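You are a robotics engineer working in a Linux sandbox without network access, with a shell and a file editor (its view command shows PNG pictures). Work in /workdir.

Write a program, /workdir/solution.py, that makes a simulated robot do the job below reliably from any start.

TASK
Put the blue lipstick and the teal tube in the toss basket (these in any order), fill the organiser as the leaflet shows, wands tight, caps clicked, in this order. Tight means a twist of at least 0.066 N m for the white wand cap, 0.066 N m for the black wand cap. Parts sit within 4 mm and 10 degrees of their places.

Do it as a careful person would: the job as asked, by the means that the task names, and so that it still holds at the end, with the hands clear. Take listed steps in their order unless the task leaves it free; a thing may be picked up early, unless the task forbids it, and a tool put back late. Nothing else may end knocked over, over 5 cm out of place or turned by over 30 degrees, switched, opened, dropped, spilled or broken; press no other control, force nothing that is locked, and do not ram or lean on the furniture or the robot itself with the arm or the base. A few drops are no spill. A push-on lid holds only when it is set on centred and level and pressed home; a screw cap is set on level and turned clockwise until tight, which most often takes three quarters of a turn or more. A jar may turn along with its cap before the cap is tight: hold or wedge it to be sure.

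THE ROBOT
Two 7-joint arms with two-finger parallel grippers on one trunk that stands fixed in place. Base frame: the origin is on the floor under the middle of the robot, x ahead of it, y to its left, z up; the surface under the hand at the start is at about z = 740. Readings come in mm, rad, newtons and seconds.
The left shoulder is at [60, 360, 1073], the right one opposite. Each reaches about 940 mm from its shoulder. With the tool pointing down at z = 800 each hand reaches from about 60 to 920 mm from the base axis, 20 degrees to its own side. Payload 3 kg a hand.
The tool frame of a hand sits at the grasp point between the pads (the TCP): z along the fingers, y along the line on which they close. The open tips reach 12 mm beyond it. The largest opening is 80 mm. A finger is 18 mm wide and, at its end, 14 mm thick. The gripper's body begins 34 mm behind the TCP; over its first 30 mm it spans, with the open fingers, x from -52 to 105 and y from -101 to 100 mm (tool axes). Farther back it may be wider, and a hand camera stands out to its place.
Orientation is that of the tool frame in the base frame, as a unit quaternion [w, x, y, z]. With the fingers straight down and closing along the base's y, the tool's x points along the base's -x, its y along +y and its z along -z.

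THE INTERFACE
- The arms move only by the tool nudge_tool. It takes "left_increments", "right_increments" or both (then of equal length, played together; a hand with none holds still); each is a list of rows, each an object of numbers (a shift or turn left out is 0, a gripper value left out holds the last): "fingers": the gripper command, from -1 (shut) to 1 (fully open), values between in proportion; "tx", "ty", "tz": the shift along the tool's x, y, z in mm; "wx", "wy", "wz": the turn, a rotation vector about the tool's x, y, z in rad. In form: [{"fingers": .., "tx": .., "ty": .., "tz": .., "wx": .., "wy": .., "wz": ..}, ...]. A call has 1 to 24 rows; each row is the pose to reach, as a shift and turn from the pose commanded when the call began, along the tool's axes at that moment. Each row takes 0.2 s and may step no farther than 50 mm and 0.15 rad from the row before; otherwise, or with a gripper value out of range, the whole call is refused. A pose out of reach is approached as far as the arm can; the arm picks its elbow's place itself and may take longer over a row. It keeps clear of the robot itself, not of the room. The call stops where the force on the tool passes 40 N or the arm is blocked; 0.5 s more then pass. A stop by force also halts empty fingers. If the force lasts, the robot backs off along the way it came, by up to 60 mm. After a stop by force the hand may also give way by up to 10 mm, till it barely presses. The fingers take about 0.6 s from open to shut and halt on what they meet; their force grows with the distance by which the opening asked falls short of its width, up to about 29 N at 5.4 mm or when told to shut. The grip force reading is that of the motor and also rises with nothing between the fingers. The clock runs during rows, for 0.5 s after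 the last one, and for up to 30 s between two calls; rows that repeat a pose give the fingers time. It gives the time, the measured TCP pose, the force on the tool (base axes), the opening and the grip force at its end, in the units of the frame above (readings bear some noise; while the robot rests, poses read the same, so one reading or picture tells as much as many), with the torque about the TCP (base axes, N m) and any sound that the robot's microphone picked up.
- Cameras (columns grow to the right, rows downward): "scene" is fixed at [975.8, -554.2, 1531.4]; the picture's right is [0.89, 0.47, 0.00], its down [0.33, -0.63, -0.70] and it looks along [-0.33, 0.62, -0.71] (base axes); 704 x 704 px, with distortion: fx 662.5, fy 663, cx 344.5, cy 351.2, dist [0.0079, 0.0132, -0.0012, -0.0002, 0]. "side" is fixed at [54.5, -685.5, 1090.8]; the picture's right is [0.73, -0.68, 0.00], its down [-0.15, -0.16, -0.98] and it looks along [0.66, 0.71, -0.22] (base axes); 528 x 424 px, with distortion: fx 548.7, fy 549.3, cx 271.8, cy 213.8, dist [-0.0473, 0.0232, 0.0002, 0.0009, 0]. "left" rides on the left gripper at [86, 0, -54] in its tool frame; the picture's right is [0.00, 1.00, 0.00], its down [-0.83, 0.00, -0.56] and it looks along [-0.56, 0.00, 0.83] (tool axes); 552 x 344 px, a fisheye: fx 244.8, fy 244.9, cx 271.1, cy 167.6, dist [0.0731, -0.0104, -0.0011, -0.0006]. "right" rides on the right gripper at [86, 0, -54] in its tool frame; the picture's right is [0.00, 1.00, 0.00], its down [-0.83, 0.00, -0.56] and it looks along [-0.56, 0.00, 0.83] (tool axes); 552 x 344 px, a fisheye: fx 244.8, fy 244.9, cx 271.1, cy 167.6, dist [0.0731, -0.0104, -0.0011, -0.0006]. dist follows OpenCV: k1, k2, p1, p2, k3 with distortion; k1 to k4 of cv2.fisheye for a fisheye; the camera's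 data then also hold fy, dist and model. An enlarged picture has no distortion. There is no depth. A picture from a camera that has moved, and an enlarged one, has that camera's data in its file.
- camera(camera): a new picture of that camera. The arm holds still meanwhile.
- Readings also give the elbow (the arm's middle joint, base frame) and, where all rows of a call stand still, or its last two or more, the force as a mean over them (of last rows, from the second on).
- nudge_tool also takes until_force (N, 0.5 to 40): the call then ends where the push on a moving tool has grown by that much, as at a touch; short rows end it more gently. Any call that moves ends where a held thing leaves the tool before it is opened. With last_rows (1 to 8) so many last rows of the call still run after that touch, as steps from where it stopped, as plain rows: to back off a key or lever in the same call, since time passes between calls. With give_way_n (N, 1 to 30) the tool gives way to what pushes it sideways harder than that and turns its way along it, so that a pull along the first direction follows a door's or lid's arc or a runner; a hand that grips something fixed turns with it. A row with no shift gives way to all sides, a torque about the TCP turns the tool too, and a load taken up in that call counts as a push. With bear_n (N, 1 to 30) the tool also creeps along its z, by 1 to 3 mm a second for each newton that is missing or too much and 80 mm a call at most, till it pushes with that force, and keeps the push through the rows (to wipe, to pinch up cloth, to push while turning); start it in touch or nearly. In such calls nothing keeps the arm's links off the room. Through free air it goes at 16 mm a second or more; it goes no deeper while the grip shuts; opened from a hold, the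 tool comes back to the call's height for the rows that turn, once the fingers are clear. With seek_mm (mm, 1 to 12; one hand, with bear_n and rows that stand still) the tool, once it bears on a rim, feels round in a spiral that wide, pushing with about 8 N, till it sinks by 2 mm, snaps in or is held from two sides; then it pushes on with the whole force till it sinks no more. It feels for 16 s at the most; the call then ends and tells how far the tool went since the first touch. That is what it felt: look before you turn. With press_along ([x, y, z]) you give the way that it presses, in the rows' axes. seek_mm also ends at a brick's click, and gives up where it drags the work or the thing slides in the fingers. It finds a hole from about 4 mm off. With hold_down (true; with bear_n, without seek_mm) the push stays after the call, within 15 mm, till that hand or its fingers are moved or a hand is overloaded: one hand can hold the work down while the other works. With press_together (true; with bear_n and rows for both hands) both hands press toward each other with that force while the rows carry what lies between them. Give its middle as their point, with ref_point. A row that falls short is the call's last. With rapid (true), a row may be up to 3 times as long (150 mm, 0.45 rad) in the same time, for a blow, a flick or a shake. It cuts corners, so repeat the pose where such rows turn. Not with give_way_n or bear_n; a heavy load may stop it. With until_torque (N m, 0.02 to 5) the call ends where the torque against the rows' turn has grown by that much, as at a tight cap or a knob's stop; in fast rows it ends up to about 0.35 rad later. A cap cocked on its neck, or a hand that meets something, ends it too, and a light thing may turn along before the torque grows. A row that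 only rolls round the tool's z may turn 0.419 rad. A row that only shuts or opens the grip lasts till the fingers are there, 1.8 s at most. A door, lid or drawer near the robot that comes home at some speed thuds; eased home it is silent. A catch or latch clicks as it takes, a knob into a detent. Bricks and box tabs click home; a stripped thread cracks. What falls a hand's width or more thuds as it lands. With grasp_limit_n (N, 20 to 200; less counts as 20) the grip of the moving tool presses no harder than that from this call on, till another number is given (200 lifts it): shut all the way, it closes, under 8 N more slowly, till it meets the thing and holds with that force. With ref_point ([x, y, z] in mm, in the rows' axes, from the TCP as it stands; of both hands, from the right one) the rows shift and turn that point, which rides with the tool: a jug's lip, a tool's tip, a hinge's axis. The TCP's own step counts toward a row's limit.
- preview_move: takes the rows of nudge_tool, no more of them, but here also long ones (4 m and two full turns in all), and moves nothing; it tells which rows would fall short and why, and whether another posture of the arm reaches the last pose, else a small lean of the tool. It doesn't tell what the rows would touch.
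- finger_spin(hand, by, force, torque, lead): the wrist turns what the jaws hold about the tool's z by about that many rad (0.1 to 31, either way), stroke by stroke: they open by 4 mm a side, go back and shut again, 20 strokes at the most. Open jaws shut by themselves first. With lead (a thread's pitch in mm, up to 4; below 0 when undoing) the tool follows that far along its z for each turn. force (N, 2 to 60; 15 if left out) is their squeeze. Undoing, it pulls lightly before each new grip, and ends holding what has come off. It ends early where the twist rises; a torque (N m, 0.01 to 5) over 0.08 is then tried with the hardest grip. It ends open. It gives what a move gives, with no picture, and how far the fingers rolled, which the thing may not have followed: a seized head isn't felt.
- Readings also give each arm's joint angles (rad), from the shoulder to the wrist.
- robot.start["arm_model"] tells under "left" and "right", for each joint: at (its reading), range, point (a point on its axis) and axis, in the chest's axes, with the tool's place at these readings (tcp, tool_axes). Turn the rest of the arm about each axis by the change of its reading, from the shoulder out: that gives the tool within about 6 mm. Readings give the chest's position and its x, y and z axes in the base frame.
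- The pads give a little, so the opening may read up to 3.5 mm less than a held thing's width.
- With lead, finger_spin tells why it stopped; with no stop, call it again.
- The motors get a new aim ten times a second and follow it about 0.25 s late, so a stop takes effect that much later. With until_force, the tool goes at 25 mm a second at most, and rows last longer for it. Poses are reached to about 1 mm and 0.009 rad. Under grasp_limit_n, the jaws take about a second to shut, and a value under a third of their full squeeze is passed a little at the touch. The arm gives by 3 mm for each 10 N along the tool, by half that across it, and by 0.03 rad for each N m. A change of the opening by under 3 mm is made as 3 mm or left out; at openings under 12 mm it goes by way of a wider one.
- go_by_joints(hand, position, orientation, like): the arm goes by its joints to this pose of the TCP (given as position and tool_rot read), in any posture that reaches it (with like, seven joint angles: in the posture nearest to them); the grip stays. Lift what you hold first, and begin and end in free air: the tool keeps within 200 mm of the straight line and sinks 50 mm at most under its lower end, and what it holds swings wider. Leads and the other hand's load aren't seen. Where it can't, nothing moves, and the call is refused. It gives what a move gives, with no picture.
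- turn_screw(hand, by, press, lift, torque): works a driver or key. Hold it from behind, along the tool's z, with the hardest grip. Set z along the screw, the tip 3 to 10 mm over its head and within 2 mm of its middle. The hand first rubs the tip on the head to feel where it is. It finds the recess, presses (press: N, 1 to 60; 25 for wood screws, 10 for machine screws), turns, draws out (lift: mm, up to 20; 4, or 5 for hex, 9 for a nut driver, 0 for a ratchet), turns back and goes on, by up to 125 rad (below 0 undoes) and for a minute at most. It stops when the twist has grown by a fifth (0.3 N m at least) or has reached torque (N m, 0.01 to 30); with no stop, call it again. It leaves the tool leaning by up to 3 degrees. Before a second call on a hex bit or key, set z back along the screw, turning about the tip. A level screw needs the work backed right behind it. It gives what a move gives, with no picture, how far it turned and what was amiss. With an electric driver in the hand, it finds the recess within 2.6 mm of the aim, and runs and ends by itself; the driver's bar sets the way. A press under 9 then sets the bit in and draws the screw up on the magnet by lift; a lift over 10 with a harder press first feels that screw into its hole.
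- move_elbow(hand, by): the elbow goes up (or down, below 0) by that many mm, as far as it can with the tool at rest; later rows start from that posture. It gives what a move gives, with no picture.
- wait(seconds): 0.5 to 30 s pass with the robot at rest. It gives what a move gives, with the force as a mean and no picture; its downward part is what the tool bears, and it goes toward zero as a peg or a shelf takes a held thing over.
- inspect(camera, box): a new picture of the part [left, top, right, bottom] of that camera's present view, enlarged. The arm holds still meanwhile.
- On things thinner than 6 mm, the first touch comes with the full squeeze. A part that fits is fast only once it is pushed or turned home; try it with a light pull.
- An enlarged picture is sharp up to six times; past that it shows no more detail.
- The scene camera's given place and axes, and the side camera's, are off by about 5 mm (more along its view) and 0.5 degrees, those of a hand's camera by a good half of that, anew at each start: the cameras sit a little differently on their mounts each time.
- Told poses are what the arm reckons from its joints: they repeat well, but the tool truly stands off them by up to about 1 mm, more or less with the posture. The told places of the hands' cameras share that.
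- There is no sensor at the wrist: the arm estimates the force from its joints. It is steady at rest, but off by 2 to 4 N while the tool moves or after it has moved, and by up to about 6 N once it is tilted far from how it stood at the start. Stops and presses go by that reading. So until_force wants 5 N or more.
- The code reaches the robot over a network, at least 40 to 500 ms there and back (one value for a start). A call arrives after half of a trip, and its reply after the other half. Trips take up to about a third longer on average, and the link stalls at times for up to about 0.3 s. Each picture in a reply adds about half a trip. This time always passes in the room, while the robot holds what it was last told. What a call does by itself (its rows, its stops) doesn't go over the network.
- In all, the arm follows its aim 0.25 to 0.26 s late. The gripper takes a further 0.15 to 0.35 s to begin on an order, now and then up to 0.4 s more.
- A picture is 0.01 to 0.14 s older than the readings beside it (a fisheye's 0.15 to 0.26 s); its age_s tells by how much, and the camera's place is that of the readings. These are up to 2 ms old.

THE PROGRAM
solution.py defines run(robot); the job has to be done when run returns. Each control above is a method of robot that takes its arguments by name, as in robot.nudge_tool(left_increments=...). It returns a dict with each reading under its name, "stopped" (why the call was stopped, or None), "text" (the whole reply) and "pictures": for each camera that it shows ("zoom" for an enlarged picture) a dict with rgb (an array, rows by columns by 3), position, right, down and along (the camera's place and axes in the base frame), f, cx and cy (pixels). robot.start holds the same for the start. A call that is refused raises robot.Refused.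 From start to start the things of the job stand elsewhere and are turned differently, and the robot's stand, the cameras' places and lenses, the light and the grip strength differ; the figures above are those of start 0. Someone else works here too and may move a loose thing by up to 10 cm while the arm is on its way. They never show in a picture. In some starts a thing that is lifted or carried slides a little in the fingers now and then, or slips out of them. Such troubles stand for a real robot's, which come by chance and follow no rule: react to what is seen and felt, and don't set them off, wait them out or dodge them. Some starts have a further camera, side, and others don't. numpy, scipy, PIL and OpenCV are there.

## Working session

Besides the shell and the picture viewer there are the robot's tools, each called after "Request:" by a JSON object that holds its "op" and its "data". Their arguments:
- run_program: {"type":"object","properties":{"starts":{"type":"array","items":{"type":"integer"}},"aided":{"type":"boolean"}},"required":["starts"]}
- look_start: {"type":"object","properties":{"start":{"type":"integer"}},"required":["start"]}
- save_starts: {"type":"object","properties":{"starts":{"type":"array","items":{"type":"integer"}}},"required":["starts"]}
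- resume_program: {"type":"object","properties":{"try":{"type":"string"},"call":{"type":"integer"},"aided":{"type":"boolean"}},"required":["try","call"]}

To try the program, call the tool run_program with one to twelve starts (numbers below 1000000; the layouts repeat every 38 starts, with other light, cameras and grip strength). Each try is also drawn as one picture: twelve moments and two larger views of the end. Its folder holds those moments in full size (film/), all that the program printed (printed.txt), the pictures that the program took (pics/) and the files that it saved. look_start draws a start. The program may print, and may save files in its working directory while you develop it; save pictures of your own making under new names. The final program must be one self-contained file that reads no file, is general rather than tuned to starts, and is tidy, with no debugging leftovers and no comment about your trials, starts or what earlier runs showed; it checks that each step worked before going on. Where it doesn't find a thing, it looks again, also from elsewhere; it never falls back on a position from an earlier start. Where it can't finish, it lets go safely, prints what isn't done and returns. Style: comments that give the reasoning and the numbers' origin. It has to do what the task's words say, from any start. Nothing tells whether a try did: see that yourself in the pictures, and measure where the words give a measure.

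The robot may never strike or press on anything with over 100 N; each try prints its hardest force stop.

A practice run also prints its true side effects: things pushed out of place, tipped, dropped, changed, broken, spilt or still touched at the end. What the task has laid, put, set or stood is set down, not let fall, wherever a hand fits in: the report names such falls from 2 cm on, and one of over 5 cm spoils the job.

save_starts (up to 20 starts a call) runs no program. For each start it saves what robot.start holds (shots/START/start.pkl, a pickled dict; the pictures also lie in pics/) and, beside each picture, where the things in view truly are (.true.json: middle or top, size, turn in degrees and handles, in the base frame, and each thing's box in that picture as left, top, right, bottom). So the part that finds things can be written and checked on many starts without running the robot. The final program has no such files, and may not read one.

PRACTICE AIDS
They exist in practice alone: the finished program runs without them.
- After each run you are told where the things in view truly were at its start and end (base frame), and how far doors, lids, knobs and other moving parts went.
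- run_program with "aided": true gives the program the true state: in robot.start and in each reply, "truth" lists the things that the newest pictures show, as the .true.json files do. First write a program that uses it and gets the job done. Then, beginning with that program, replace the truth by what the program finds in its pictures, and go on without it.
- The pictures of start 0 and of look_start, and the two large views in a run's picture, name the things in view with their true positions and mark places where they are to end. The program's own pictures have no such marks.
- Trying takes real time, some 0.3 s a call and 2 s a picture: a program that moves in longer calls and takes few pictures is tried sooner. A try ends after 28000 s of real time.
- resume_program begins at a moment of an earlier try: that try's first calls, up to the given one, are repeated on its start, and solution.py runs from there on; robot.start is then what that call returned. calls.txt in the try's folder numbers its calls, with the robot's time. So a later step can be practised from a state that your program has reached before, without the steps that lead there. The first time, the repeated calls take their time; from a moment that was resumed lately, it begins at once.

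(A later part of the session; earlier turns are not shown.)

```bash
cd /workdir && ls && wc -l src/* && cat src/a_things.py src/b_see.py
```

```text
__pycache__
build.py
dev.py
ds.py
ed.py
falls.pkl
fd.py
found0.pkl
found1.pkl
kp.py
leaflets.pkl
lg.py
lib0.py
mock.py
mont.py
mounts.pkl
o1.txt
o2.txt
off.py
p1.py
p2.py
pics
runs
sh.py
shots
sol.py
solution.py
src
src_v1
start0
summ.py
t1.py
t10.py
t11.py
t12.py
t13.py
t14.py
t15.py
t16.py
t17.py
t18.py
t2.py
t20.py
t21.py
t22.py
t23.py
t24.py
t25.py
t26.py
t27.py
t28.py
t29.py
t3.py
t30.py
t31.py
t32.py
t33.py
t34.py
t35.py
t36.py
t37.py
t38.py
t39.py
t4.py
t40.py
t41.py
t42.py
t5.py
t6.py
t7.py
t8.py
t9.py
t_cal.py
t_cal2.py
t_col.py
top.py
v
   284 src/a_things.py
   243 src/b_see.py
   273 src/c_find.py
   142 src/c_gone.py
   198 src/d_arm.py
   353 src/e_plan.py
   487 src/f_job.py
    34 src/z_collect.py
   105 src/z_dev.py
    51 src/z_drop.txt
    25 src/z_exp.py
    24 src/z_reach.py
  2219 total
"""Sort the lip cosmetics: toss two, and fill the organiser as its leaflet shows.

The hand cameras do all the seeing. A survey finds the things by their colours, and the gold
frames of the organiser calibrate the cameras' mounts. Before every grip and every insertion
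the edges of a solid model are fitted to a close picture. A planner picks the hand, its yaw and
its tilt by reach and clearance. Things are lowered by touch, and each step is checked.

Lengths are mm and angles degrees unless said otherwise; positions are in the base frame.
"""
import contextlib
import copy
import functools
import itertools
import math
from collections import namedtuple

import cv2
import numpy as np
from scipy.optimize import least_squares
from scipy.spatial import cKDTree
from scipy.spatial.transform import Rotation

TABLE = 740.0
X, Y, Z = np.eye(3)
HANDS = ('left', 'right')


class Trouble(Exception):
    """A step did not work; the text says what was seen or felt."""


class Blocked(Trouble):
    """An arm did not get to a pose."""


class Hidden(Trouble):
    """A picture shows too little of a thing to tell whether it is there."""


def turn(axis, degrees):
    return Rotation.from_rotvec(np.asarray(axis) * math.radians(degrees)).as_matrix()


def unit(v):
    return v / (np.linalg.norm(v, axis=-1, keepdims=True) + 1e-9)


def wrap(angle, period=360):
    return (angle + period / 2) % period - period / 2


def bearing(v):
    return math.degrees(math.atan2(v[1], v[0]))


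def table_grid(xs, ys, height=0.0):
    x, y = np.meshgrid(xs, ys, indexing='ij')
    return np.stack([x, y, np.full(x.shape, TABLE + height)], -1)


# ----------------------------------------------------------------------------- the things
# A thing is a stack of parts along its own z. A part runs from height z0 to z1; its section
# is a rounded rectangle with the half sizes `foot` at z0 and `head` at z1. `rims` names the
# rims that make a sharp edge in a picture: 'f' the foot, 'b' and 'n' the back and the near half
# of the head. All sizes were measured in close pictures.
class Part(namedtuple('Part', 'z0 z1 foot head corner rims colour')):
    def half(self, height):
        share = np.clip((height - self.z0) / (self.z1 - self.z0), 0, 1)
        return np.array(self.foot) * (1 - share) + np.array(self.head) * share


# `marks` are the heights at which its colours tell it from afar, `grips` those at which the TCP
# may take it, `width` what the pads meet there, `period` the turn after which it looks the same.
class Kind(namedtuple('Kind', 'parts marks grips width period')):
    def part_at(self, height):
        return min(self.parts, key=lambda part: max(part.z0 - height, height - part.z1))

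    def bands(self, heights):
        """(height, half sizes, colour) at each of the heights."""
        return [(h, self.part_at(h).half(h), self.part_at(h).colour) for h in heights]


BEVEL = 0.3  # upper rims are rounded, which draws their outline in by this much


def rod(z0, z1, radius, rims, colour):
    return Part(z0, z1, (radius, radius), (radius, radius), radius, rims, colour)


def bar(z0, z1, half, corner, rims, colour):
    return Part(z0, z1, (half, half), (half, half), corner, rims, colour)


def open_lipstick(case, sleeve, top=68):
    """Taken by its sleeve, so that the pads never touch the soft bullet."""
    parts = [rod(0.6, 32, 9.9, 'fb', case), rod(32, 54, 7.6, 'b', sleeve), rod(54, top, 6.1, 'f', 'bullet')]
    return Kind(parts, (8, 24, 44, 57), (53, 58), 15.2, 0)


def lipstick_cap(colour):
    return Kind([rod(0, 44, 9.9, 'fb', colour)], (7, 22, 38), (39, 43, 48), 20, 0)


def open_bottle(colour):
    """The glass is hard to see, so the model is the cream, the shoulder, the neck and its mouth."""
    parts = [bar(6, 58, 8.3, 2.7, 'fb', colour), bar(57.2, 58, 9.7, 2.5, 'bn', colour),
             rod(57, 66, 3.8, 'fbn', 'black'), rod(65.9, 66, 2.8, 'bn', 'black')]
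    return Kind(parts, (12, 25, 38, 52), (53, 57, 62), 19, 90)


def sealed_bottle(colour, cap):
    parts = [bar(6, 56.5, 8.2, 2.5, 'f', colour), bar(56.5, 98, 9.5, 3, 'fbn', cap)]
    return Kind(parts, (12, 26, 42, 72, 90), (90, 94), 19, 90)


def wand(colour, tip):
    parts = [rod(0, 12, 1.8, 'f', tip), rod(12, 46, 1.25, '', 'white'),
             bar(46, 50, 9.5, 3, 'f', colour), bar(50, 86, 9.5, 3, 'fbn', colour)]
    return Kind(parts, (62, 72, 82), (80, 83), 19, 90)


KINDS = {
    'blue lipstick': open_lipstick('blue', 'gold', top=60),
    'teal tube': Kind([rod(0, 18, 9.5, 'f', 'white'), Part(18, 82, (9, 9), (0.7, 13.3), 9, 'fb', 'teal')],
                      (24, 45, 68), (58,), 19, 180),
    'pink lip cream': open_bottle('pink'),
    'purple lip cream': open_bottle('purple'),
    'orange lip cream': sealed_bottle('orange', 'gold'),
    'brown lip cream': sealed_bottle('brown', 'silver'),
    'white wand cap': wand('white', 'pink'),
    'black wand cap': wand('black', 'purple'),
    'gold lipstick': open_lipstick('gold', 'silver'),
    'black lipstick': open_lipstick('black', 'gold'),
    'red lipstick': open_lipstick('red', 'gold'),
    'green lipstick': Kind([rod(0, 76, 9.9, 'fb', 'green')], (8, 20, 52, 68), (70, 74), 20, 0),
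    'gold cap': lipstick_cap('gold'),
    'black cap': lipstick_cap('black'),
    'red cap': lipstick_cap('red'),
    'organiser': Kind([Part(0, 30, (90, 50), (90, 50), 2, '', 'marble')], (), (), 0, 360),
    'basket': Kind([Part(0, 54, (56, 33), (66, 42.5), 13, 'fbn', 'grey')], (), (), 0, 180),
    'stand': Kind([Part(0, 58, (39, 18), (39, 18), 1, 'fbn', 'wood')], (), (), 0, 360),
}

# The leaflet, read from the organiser's front (the side marked KEEP, its -y): the cell of each
# thing in the organiser's frame, and what goes on what.
CELLS = {'pink lip cream': (-60, 26), 'orange lip cream': (-20, 26),
         'purple lip cream': (20, 26), 'brown lip cream': (60, 26),
         'gold lipstick': (-60, -20), 'black lipstick': (-20, -20),
         'red lipstick': (20, -20), 'green lipstick': (60, -20)}
WANDS = {'white wand cap': 'pink lip cream', 'black wand cap': 'purple lip cream'}
CAPS = {'gold cap': 'gold lipstick', 'black cap': 'black lipstick', 'red cap': 'red lipstick'}
TOSS = ('blue lipstick', 'teal tube')
LOOSE = (*TOSS, *CELLS, *CAPS)
ORDER = (*TOSS, *list(CELLS)[:4], *WANDS, *list(CELLS)[4:], *CAPS)
BASES = {**dict.fromkeys(TOSS, 'basket'), **dict.fromkeys(CELLS, 'organiser'), **WANDS, **CAPS}
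CELL_FLOOR = 10.0    # above the organiser's underside
GIRTH = 9.7          # the height of a lying thing's axis: all are 19 to 20 across
FRAME_HALF = 13.6    # from a cell's middle to the middle of the 2 mm gold line round it
WAND_HOLES = {'white wand cap': (-22.5, 0, 12), 'black wand cap': (22.5, 0, 12)}  # tips in the stand


def section(half, corner, count):
    """Evenly spaced points round a rounded rectangle."""
    corner = min(corner, *half)
    angles = (np.arange(65) + 0.5) * math.pi / 32
    ring = np.stack([np.cos(angles), np.sin(angles)], 1)
    ring = np.sign(ring) * (np.array(half) - corner) + corner * ring
    run = np.r_[0, np.cumsum(np.linalg.norm(np.diff(ring, axis=0), axis=1))]
    at = np.arange(count) * run[-1] / count
    return np.stack([np.interp(at, run, ring[:, 0]), np.interp(at, run, ring[:, 1])], 1)


class Body:
    """A thing at a place: `foot` is the middle of its underside, `axes` holds its x, y, z."""

    def __init__(self, name, foot, axes=np.eye(3)):
        self.name, self.kind = name, KINDS[name]
        self.foot, self.axes = np.array(foot, float), np.array(axes, float)
        self.height = self.kind.parts[-1].z1
        self.lean = math.degrees(math.acos(np.clip(self.axes[2, 2], -1, 1)))
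        self.lying = 12 < self.lean < 168
        self.yaw = bearing(self.axes[:, 2 if self.lying else 0])  # of a lying thing: from its foot to its head
        self.middle = self.point(self.height / 2 * Z)

    def point(self, local):
        return self.foot + np.asarray(local, float) @ self.axes.T

    def local(self, points):
        return (np.asarray(points, float) - self.foot) @ self.axes

    def moved(self, shift=np.zeros(3), rotation=np.eye(3), pivot=None):
        pivot = self.foot if pivot is None else pivot
        return Body(self.name, pivot + rotation @ (self.foot - pivot) + shift, rotation @ self.axes)

    def distance(self, points):
        """From its surface, below zero inside."""
        p = self.local(points)
        nearest = np.inf
        for part in self.kind.parts:
            half = part.half(p[..., 2:])
            corner = np.minimum(part.corner, half.min(-1))
            q = np.abs(p[..., :2]) - half + corner[..., None]
            side = np.linalg.norm(np.maximum(q, 0), axis=-1) + np.minimum(q.max(-1), 0) - corner
            end = np.maximum(part.z0 - p[..., 2], p[..., 2] - part.z1)
            outside = np.hypot(np.maximum(side, 0), np.maximum(end, 0))
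            nearest = np.minimum(nearest, outside + np.minimum(np.maximum(side, end), 0))
        return nearest

    def hides(self, points, eye):
        """Which of the points it hides from the eye: each ray is walked where it passes near."""
        size = math.hypot(self.height / 2, max(math.hypot(*p.head) for p in self.kind.parts))
        rays = unit(eye - points)
        along = ((self.middle - points) * rays).sum(1)
        near = np.linalg.norm(points + along[:, None] * rays - self.middle, axis=1) < size
        steps = np.maximum(along[near, None] + np.linspace(-size, size, 60), 1.0)
        hidden = np.zeros(len(points), bool)
        hidden[near] = (self.distance(points[near, None] + steps[..., None] * rays[near, None]) < -0.45).any(1)
        return hidden

    def edges(self, eye):
        """Points on its rims and on its outline as seen from the eye, and their tangents."""
        points, tangents = [], []
        if self.name == 'organiser':
            for cell, side, along in itertools.product(CELLS.values(), (X, Y, -X, -Y), range(-9, 10, 3)):
                tangents.append(np.cross(Z, side))
                points.append(np.r_[cell, self.height] + FRAME_HALF * side + along * tangents[-1])
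            return self.point(points), np.array(tangents) @ self.axes.T
        view = self.local(eye)[:2]
        for part in self.kind.parts:
            ends = []
            for z, half, bevel, back, near in ((part.z0, part.foot, 0, 'f', 'f'), (part.z1, part.head, BEVEL, 'b', 'n')):
                ring = np.c_[section(half, part.corner, 192), np.full(192, z)]
                sight = ring[:, :2] - view
                aside = np.arctan2(sight[:, 0] * view[1] - sight[:, 1] * view[0], -sight @ view)
                ends.append(ring[[aside.argmin(), aside.argmax()]])
                along = unit(np.roll(ring, -1, 0) - np.roll(ring, 1, 0))
                outward = np.cross(along, Z)
                sharp = np.where((outward[:, :2] * sight).sum(1) < 0, near in part.rims, back in part.rims)
                sharp &= np.arange(192) % (4 if max(half) > 5 else 8) == 0
                points += list((ring - bevel * (Z + outward))[sharp])
                tangents += list(along[sharp])
            for low, high in zip(*ends):
                for share in np.linspace(0, 1, int((part.z1 - part.z0) / 2.5) + 3)[1:-1]:
                    points.append(low + share * (high - low))
                    tangents.append(unit(high - low))
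        points, tangents = self.point(points), np.array(tangents) @ self.axes.T
        seen = ~self.hides(points, eye)
        return points[seen], tangents[seen]

    def skin(self):
        """Points on its surface, some 5 mm apart, for clearance checks. Bottles get their glass."""
        points = [(x, y, 30) for x in range(-80, 81, 10) for y in range(-40, 41, 10)] * (self.name == 'organiser')
        for part in self.kind.parts:
            for z in np.linspace(part.z0, part.z1, int((part.z1 - part.z0) / 8) + 2):
                half = part.half(z)
                half = np.maximum(half, 9.5) if 'cream' in self.name and half[0] > 5 else half
                ring = section(half, part.corner, max(12, int(half.sum() * 0.8)))
                points += [(*p, z) for p in ring]
        return self.point(points)


def resting(name, place, yaw, lying=False):
    """Standing or lying on a floor, with its foot over that place on it. The tube lies on its
    cap's shoulder and its flat tail, which has it droop by 7.8 degrees."""
    if not lying:
        return Body(name, place, turn(Z, yaw))
    droop = 7.8 * (name == 'teal tube')
    return Body(name, place + (GIRTH + 18 * math.sin(math.radians(droop))) * Z, turn(Z, yaw) @ turn(Y, 90 + droop))


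@functools.lru_cache(64)
def hand_boxes(gap):
    """The hand as boxes (low corner, high corner) in tool axes: the sizes given for it, made
    finer from pictures of one hand taken by the other. The first six are the fingers."""
    finger = [((-9, 0, -5), (9, 14, 12)), ((-10, 0, -14), (10, 20, -5)), ((-11, 0, -34), (11, 27, -14))]
    boxes = [np.array(box) + Y * gap / 2 for box in finger]
    boxes += [np.sort(box * (1, -1, 1), axis=0) for box in boxes]
    boxes += [((-21, -101, -50), (21, 101, -34)), ((-26, -101, -75), (26, 101, -50)),
              ((-33, -101, -105), (33, 101, -75)),                                   # body
              ((-52, -25, -80), (-20, 25, -41)),                                     # box on its back
              ((76, -17, -85), (106, 17, -47)), ((20, -13, -102), (90, 13, -66)),    # camera, stalk
              ((-62, -62, -280), (62, 62, -100))]                                    # wrist
    return np.array(boxes, float)


# ----------------------------------------------------------------------------- pictures
# Colours as (lightness, red - green, blue - green), in natural logs of the ratio to the white
# table, which cancels the light and the camera's cast. The values are medians of the things.
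COLOURS = {'red': (-1.0, 0.72, 0.06), 'pink': (-0.5, 0.46, 0.18), 'purple': (-0.7, 0.23, 0.33),
           'blue': (-1.0, -0.13, 0.48), 'teal': (-0.6, -0.47, 0.08), 'green': (-1.2, -0.21, -0.19),
           'gold': (-0.3, 0.10, -0.46), 'wood': (-0.62, 0.18, -0.31), 'orange': (-0.65, 0.45, -0.23),
           'brown': (-0.8, 0.21, -0.08), 'marble': (-0.15, 0.19, -0.03), 'bullet': (-0.9, 0.68, 0.06),
           'black': (-1.45, 0, 0), 'grey': (-0.8, 0, 0.02), 'silver': (-0.3, 0.03, -0.03),
           'white': (-0.3, 0.02, -0.03), 'table': (0, 0, 0)}
PALE = ('white', 'silver')  # these can't be told from the table


class View:
    """A picture of a hand camera. `tool` is the hand's (position, axes, gap) at that moment,
    `white` the table's colour in this camera, `mount` the correction of the camera's place."""

    def __init__(self, picture, tool, white, mount):
        self.picture, self.tool, self.white = picture, tool, white
        self.rgb = picture['rgb'].astype(np.float32) / white.astype(np.float32)
        self.remount(mount)
        self.usable = self._usable()
        logs = np.log(cv2.GaussianBlur(self.rgb, (0, 0), 0.7) * 150 + 10)
        self.red, self.blue = logs[..., 0] - logs[..., 1], logs[..., 2] - logs[..., 1]
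        # Exposure and shadows change, so lightness is counted from the table in this picture.
        light = logs.mean(2)
        neutral = (np.hypot(self.red, self.blue) < 0.1) & (self.usable > 0)
        self.light = light - (np.percentile(light[neutral], 65) if neutral.mean() > 0.15 else math.log(140))
        self.maps = {}

    def remount(self, mount):
        """`mount`: a shift (mm) and a turn (mrad) of the camera, in its own axes."""
        told = np.array([self.picture[key] for key in ('right', 'down', 'along')])
        self.eye = self.picture['position'] + mount[:3] @ told
        self.axes = Rotation.from_rotvec(mount[3:] / 1000).as_matrix() @ told

    def project(self, points):
        p, c = self.picture, (np.asarray(points, float) - self.eye) @ self.axes.T
        if p.get('model') == 'fisheye':
            radius = np.hypot(c[..., 0], c[..., 1]) + 1e-9
            angle = np.minimum(np.arctan2(radius, c[..., 2]), 1.5)
            scale = angle * np.polyval([*p['dist'][::-1], 1], angle * angle) / radius
        else:
            scale = 1 / np.maximum(c[..., 2], 1e-3)
        return c[..., :2] * scale[..., None] * (p['f'], p.get('fy', p['f'])) + (p['cx'], p['cy'])

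    def _usable(self):
        """1 where the picture shows the room: not the hand itself, nor the lens's dark rim."""
        rows, columns = self.rgb.shape[:2]
        mask = np.ones((rows, columns), np.uint8)
        position, axes, gap = self.tool
        lattice = np.array(list(itertools.product((0, 0.5, 1), repeat=3)))
        for low, high in hand_boxes(gap)[:7]:
            pixels = self.project(position + (low - 0.7 + lattice * (high - low + 1.4)) @ axes.T)
            cv2.fillConvexPoly(mask, cv2.convexHull(np.clip(pixels, -9999, 9999).astype(np.int32)), 0)
        if self.picture.get('model') == 'fisheye':
            v, u = np.ogrid[:rows, :columns]
            mask[np.hypot(u - self.picture['cx'], v - self.picture['cy']) > 1.08 * self.picture['f']] = 0
        return mask.astype(np.float32)

    def without(self, hulls):
        """A copy in which all that lies within the outline of each set of points is unusable."""
        view = copy.copy(self)
        view.usable = self.usable.copy()
        for points in hulls:
            pixels = self.project(points[(points - self.eye) @ self.axes[2] > 10])
            if len(pixels):
                cv2.fillConvexPoly(view.usable, cv2.convexHull(np.clip(pixels, -9999, 9999).astype(np.int32)), 0)
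        view.usable = cv2.erode(view.usable, np.ones((3, 3)))
        return view

    @staticmethod
    def read(image, pixels):
        """The image at these pixels, zero outside it."""
        flat = np.asarray(pixels, np.float32).reshape(-1, 2)
        padded = np.resize(flat, (-(-len(flat) // 512), 512, 2))  # remap wants a small rectangle
        values = cv2.remap(image, padded, None, cv2.INTER_LINEAR).reshape(-1, *image.shape[2:])
        return values[:len(flat)].reshape(pixels.shape[:-1] + image.shape[2:])

    def sample(self, image, points):
        return self.read(image, self.project(points))

    def shows(self, points):
        return self.sample(self.usable, points) > 0.99

    def colour(self, name):
        """How well each pixel matches a colour, 0 to 1. Shade, gloss and blur change lightness
        and saturation much more than hue, so the tolerance is narrow only across the hue."""
        if name not in self.maps:
            light, red, blue = COLOURS[name]
            strength, dl = math.hypot(red, blue), self.light - light
            if strength > 0.1:
                along = np.maximum((self.red * red + self.blue * blue) / strength, 0.01)
                across = (self.red * blue - self.blue * red) / strength
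                spread = 0.02 + along * (0.3 if name == 'bullet' else 0.09)
                miss = (np.log(along / strength) / 0.42) ** 2 + (across / spread) ** 2 + (dl / 0.35) ** 2
            else:
                dl = {'black': np.maximum(dl, 0), 'table': np.minimum(dl, 0)}.get(name, dl)
                spread = 0.05 if name in ('table', 'grey') else 0.1
                miss = ((self.red - red) ** 2 + (self.blue - blue) ** 2) / spread ** 2 + (dl / 0.33) ** 2
            self.maps[name] = np.exp(-miss / 2).astype(np.float32)
        return self.maps[name]

    def smooth(self):
        if 'smooth' not in self.maps:
            self.maps['smooth'] = cv2.GaussianBlur(self.rgb, (0, 0), 0.8)
        return self.maps['smooth']

    def gold(self):
        """Yellowness, in which the organiser's frames stand out from both marble and holes."""
        if 'yellowness' not in self.maps:
            self.maps['yellowness'] = np.maximum(-self.blue, 0)
        return self.maps['yellowness']

    def profiles(self, points, tangents, reach, gold):
        """Edge strength (0 to 1) along the normal of each model edge, out to `reach` mm.
        Returns it with the pixels, the normals and the scale in pixels a mm."""
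        pixels = self.project(points)
        along = unit(self.project(points + 0.1 * tangents) - pixels)
        normals = along[:, ::-1] * (1, -1)
        scale = self.picture['f'] / np.median(np.linalg.norm(points - self.eye, axis=1))
        half, span = int(reach * scale) + 2, max(2, round(2 * scale)) if gold else 1
        line = pixels[:, None] + np.arange(-half - span, half + span + 1)[:, None] * normals[:, None]
        image = self.gold() if gold else self.smooth()
        values = sum(self.read(image, line + aside * along[:, None]) for aside in (-1.5, 0, 1.5)) / 3
        before, after = values[:, :-2 * span], values[:, 2 * span:]
        if gold:  # the middle of a line 2 mm wide
            values = cv2.GaussianBlur(values, (0, 1), 0.6 * scale)
            strength = np.maximum(values[:, span:-span] - (before + after) / 2, 0) / 0.08
        else:  # a step, with a change of colour counting double since shadows have none
            grey = (after - before).mean(2)
            tint = ((after - before - grey[..., None]) ** 2).sum(2)
            strength = np.sqrt(grey ** 2 + 2 * tint) / (cv2.blur((before + after).mean(2) / 2, (9, 1)) + 0.3) / 0.06
        return strength / (1 + strength) * (self.read(self.usable, line[:, span:-span]) > 0.99), pixels, normals, scale


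# ----------------------------------------------------------------------------- fitting edges
Fit = namedtuple('Fit', 'body quality matches')
# How a fit may move a body. It searches the plane of the first two columns of `frame` and turns
# about the third; `slack` is the expected error of its 3 shifts (mm) and 3 turns (degrees).
Freedom = namedtuple('Freedom', 'frame pivot slack')


def visible_edges(view, body, others):
    points, tangents = body.edges(view.eye)
    keep = view.shows(points)
    for other in others:
        if other.name != body.name and np.linalg.norm(other.foot - body.foot) < 200:
            keep &= ~other.hides(points, view.eye)
    return points[keep], tangents[keep]


def edge_rates(view, points, pixels, normals, freedom):
    """How many pixels each edge moves along its normal for a mm, or a degree, of each freedom."""
    moves = [np.broadcast_to(axis, points.shape) for axis in freedom.frame.T]
    moves += [np.cross(axis, points - freedom.pivot) * math.pi / 180 for axis in freedom.frame.T]
    return np.stack([((view.project(points + 0.1 * m) - pixels) * normals).sum(1) * 10 for m in moves], 1)


def search_edges(views, body, others, freedom, reach):
    """The shift within `reach` that lays the most model edges on edges of the pictures."""
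    steps = np.linspace(-reach, reach, 2 * int(min(reach / 0.4, 20)) + 1)
    shifts = np.array(list(itertools.product(steps, steps)))
    total, count = np.zeros(len(shifts)), 0
    for view in views:
        points, tangents = visible_edges(view, body, others)
        if len(points) < 8:
            continue
        strength, pixels, normals, scale = view.profiles(points, tangents, 1.5 * reach + 1, body.name == 'organiser')
        strength = cv2.dilate(strength, np.ones((1, 2 * int(scale * (steps[1] - steps[0]) * 0.6) + 1)))
        strength -= strength.mean(1, keepdims=True)  # an edge in a busy place proves little
        offsets = edge_rates(view, points, pixels, normals, freedom)[:, :2] @ shifts.T
        index = np.clip(np.rint(offsets).astype(int) + strength.shape[1] // 2, 0, strength.shape[1] - 1)
        total += np.take_along_axis(strength, index, 1).sum(0)
        count += len(points)
    return total.max() / (count + 10), body.moved(freedom.frame[:, :2] @ shifts[total.argmax()])


def refine_edges(views, body, others, freedom, windows=(1.2, 0.8, 0.5, 0.4)):
    """Robust least squares on the nearest edges, in ever narrower windows (mm)."""
    done, fit = np.zeros(6), Fit(body, 0.0, [])
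    for window in windows:
        rates, misses, weights, matches = [], [], [], []
        for view in views:
            points, tangents = visible_edges(view, body, others)
            if len(points) < 8:
                continue
            strength, pixels, normals, scale = view.profiles(points, tangents, 2 * window, body.name == 'organiser')
            offsets = np.arange(1, strength.shape[1] - 1) - strength.shape[1] // 2
            before, at, after = strength[:, :-2], strength[:, 1:-1], strength[:, 2:]
            peaks = at * (at >= before) * (at > after) * np.exp(-(offsets / max(window * scale, 1.2)) ** 2 / 2)
            pick = np.arange(len(peaks)), peaks.argmax(1)
            bend = np.minimum(before[pick] - 2 * at[pick] + after[pick], -1e-6)
            found = offsets[pick[1]] + np.clip((before[pick] - after[pick]) / bend / 2, -0.5, 0.5)
            rates.append(edge_rates(view, points, pixels, normals, freedom) / scale)
            misses.append(found / scale)
            weights.append(np.clip(peaks[pick] * 2.5 - 0.5, 0, 1))
            matches.append((view, body.local(points), pixels + found[:, None] * normals, normals / scale, weights[-1]))
        if not rates:
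            break
        rates, misses, weights = map(np.concatenate, (rates, misses, weights))
        prior, step = np.diag(1 / np.square(freedom.slack)), np.zeros(6)
        for _ in range(4):
            w = weights / (1 + ((misses - rates @ step) / (window / 2)) ** 2) / 0.4 ** 2
            step = np.linalg.solve(rates.T @ (w[:, None] * rates) + prior, rates.T @ (w * misses) - prior @ done)
        done += step
        rotation = Rotation.from_rotvec(freedom.frame @ np.radians(step[3:])).as_matrix()
        body = body.moved(freedom.frame @ step[:3], rotation, freedom.pivot)
        fit = Fit(body, weights.sum() / (len(weights) + 10), matches)
    return fit


def fit_edges(views, body, others, freedom, reach, turns=(0,)):
    """Search, then refine. `quality` is the share of the model's edges that were found."""
    starts = [body.moved(rotation=turn(freedom.frame[:, 2], t), pivot=freedom.pivot) for t in turns]
    found = sorted((search_edges(views, start, others, freedom, reach) for start in starts), key=lambda f: -f[0])
    return max((refine_edges(views, start, others, freedom) for _, start in found[:2]), key=lambda f: f.quality)


def fit_held(view, load, others, pivot):
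    """The grip tells a held thing's place better than a picture does along the camera's sight.
    What it can't tell is how far the thing has slid along itself since, nor its lean of a degree
    or so towards one finger, so these are searched for; what is known already gets a head start."""
    freedom = Freedom(load.axes[:, [0, 2, 1]], pivot, (0.15, 0.5, 0.3, 0.3, 0.3, 0.3))

    def best(known, guesses):
        fits = [refine_edges([view], body, others, freedom, (0.8, 0.5)) for body in (known, *guesses)]
        return max(fits, key=lambda fit: fit.quality + 0.07 * (fit is fits[0]))

    slid = best(load, [load.moved(-slide * load.axes[:, 2]) for slide in range(-8, 17) if abs(slide) > 1]).body
    return best(slid, [slid.moved(rotation=turn(slid.axes[:, 0], lean), pivot=pivot) for lean in (-1, 1)])


def fit_resting(views, body, others, reach, spin=4, head_start=0):
    """For a thing that stands or lies at a known height, and may have turned by `spin`. Gloss
    makes false edges, so the place where it is known to be can be given a head start."""
    spin = min(spin, 16 if body.lying else body.kind.period / 2)
    turns = np.linspace(-spin, spin, 2 * math.ceil(spin / (4 if spin < 20 else 9)) + 1)
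    freedom = Freedom(np.eye(3), body.middle, (20, 20, 0.001, 0.001, 0.001, 20 if spin else 0.001))
    found = fit_edges(views, body, others, freedom, reach, turns)
    stayed = refine_edges(views, body, others, freedom) if head_start else found
    return stayed if stayed.quality + head_start > found.quality else found
```

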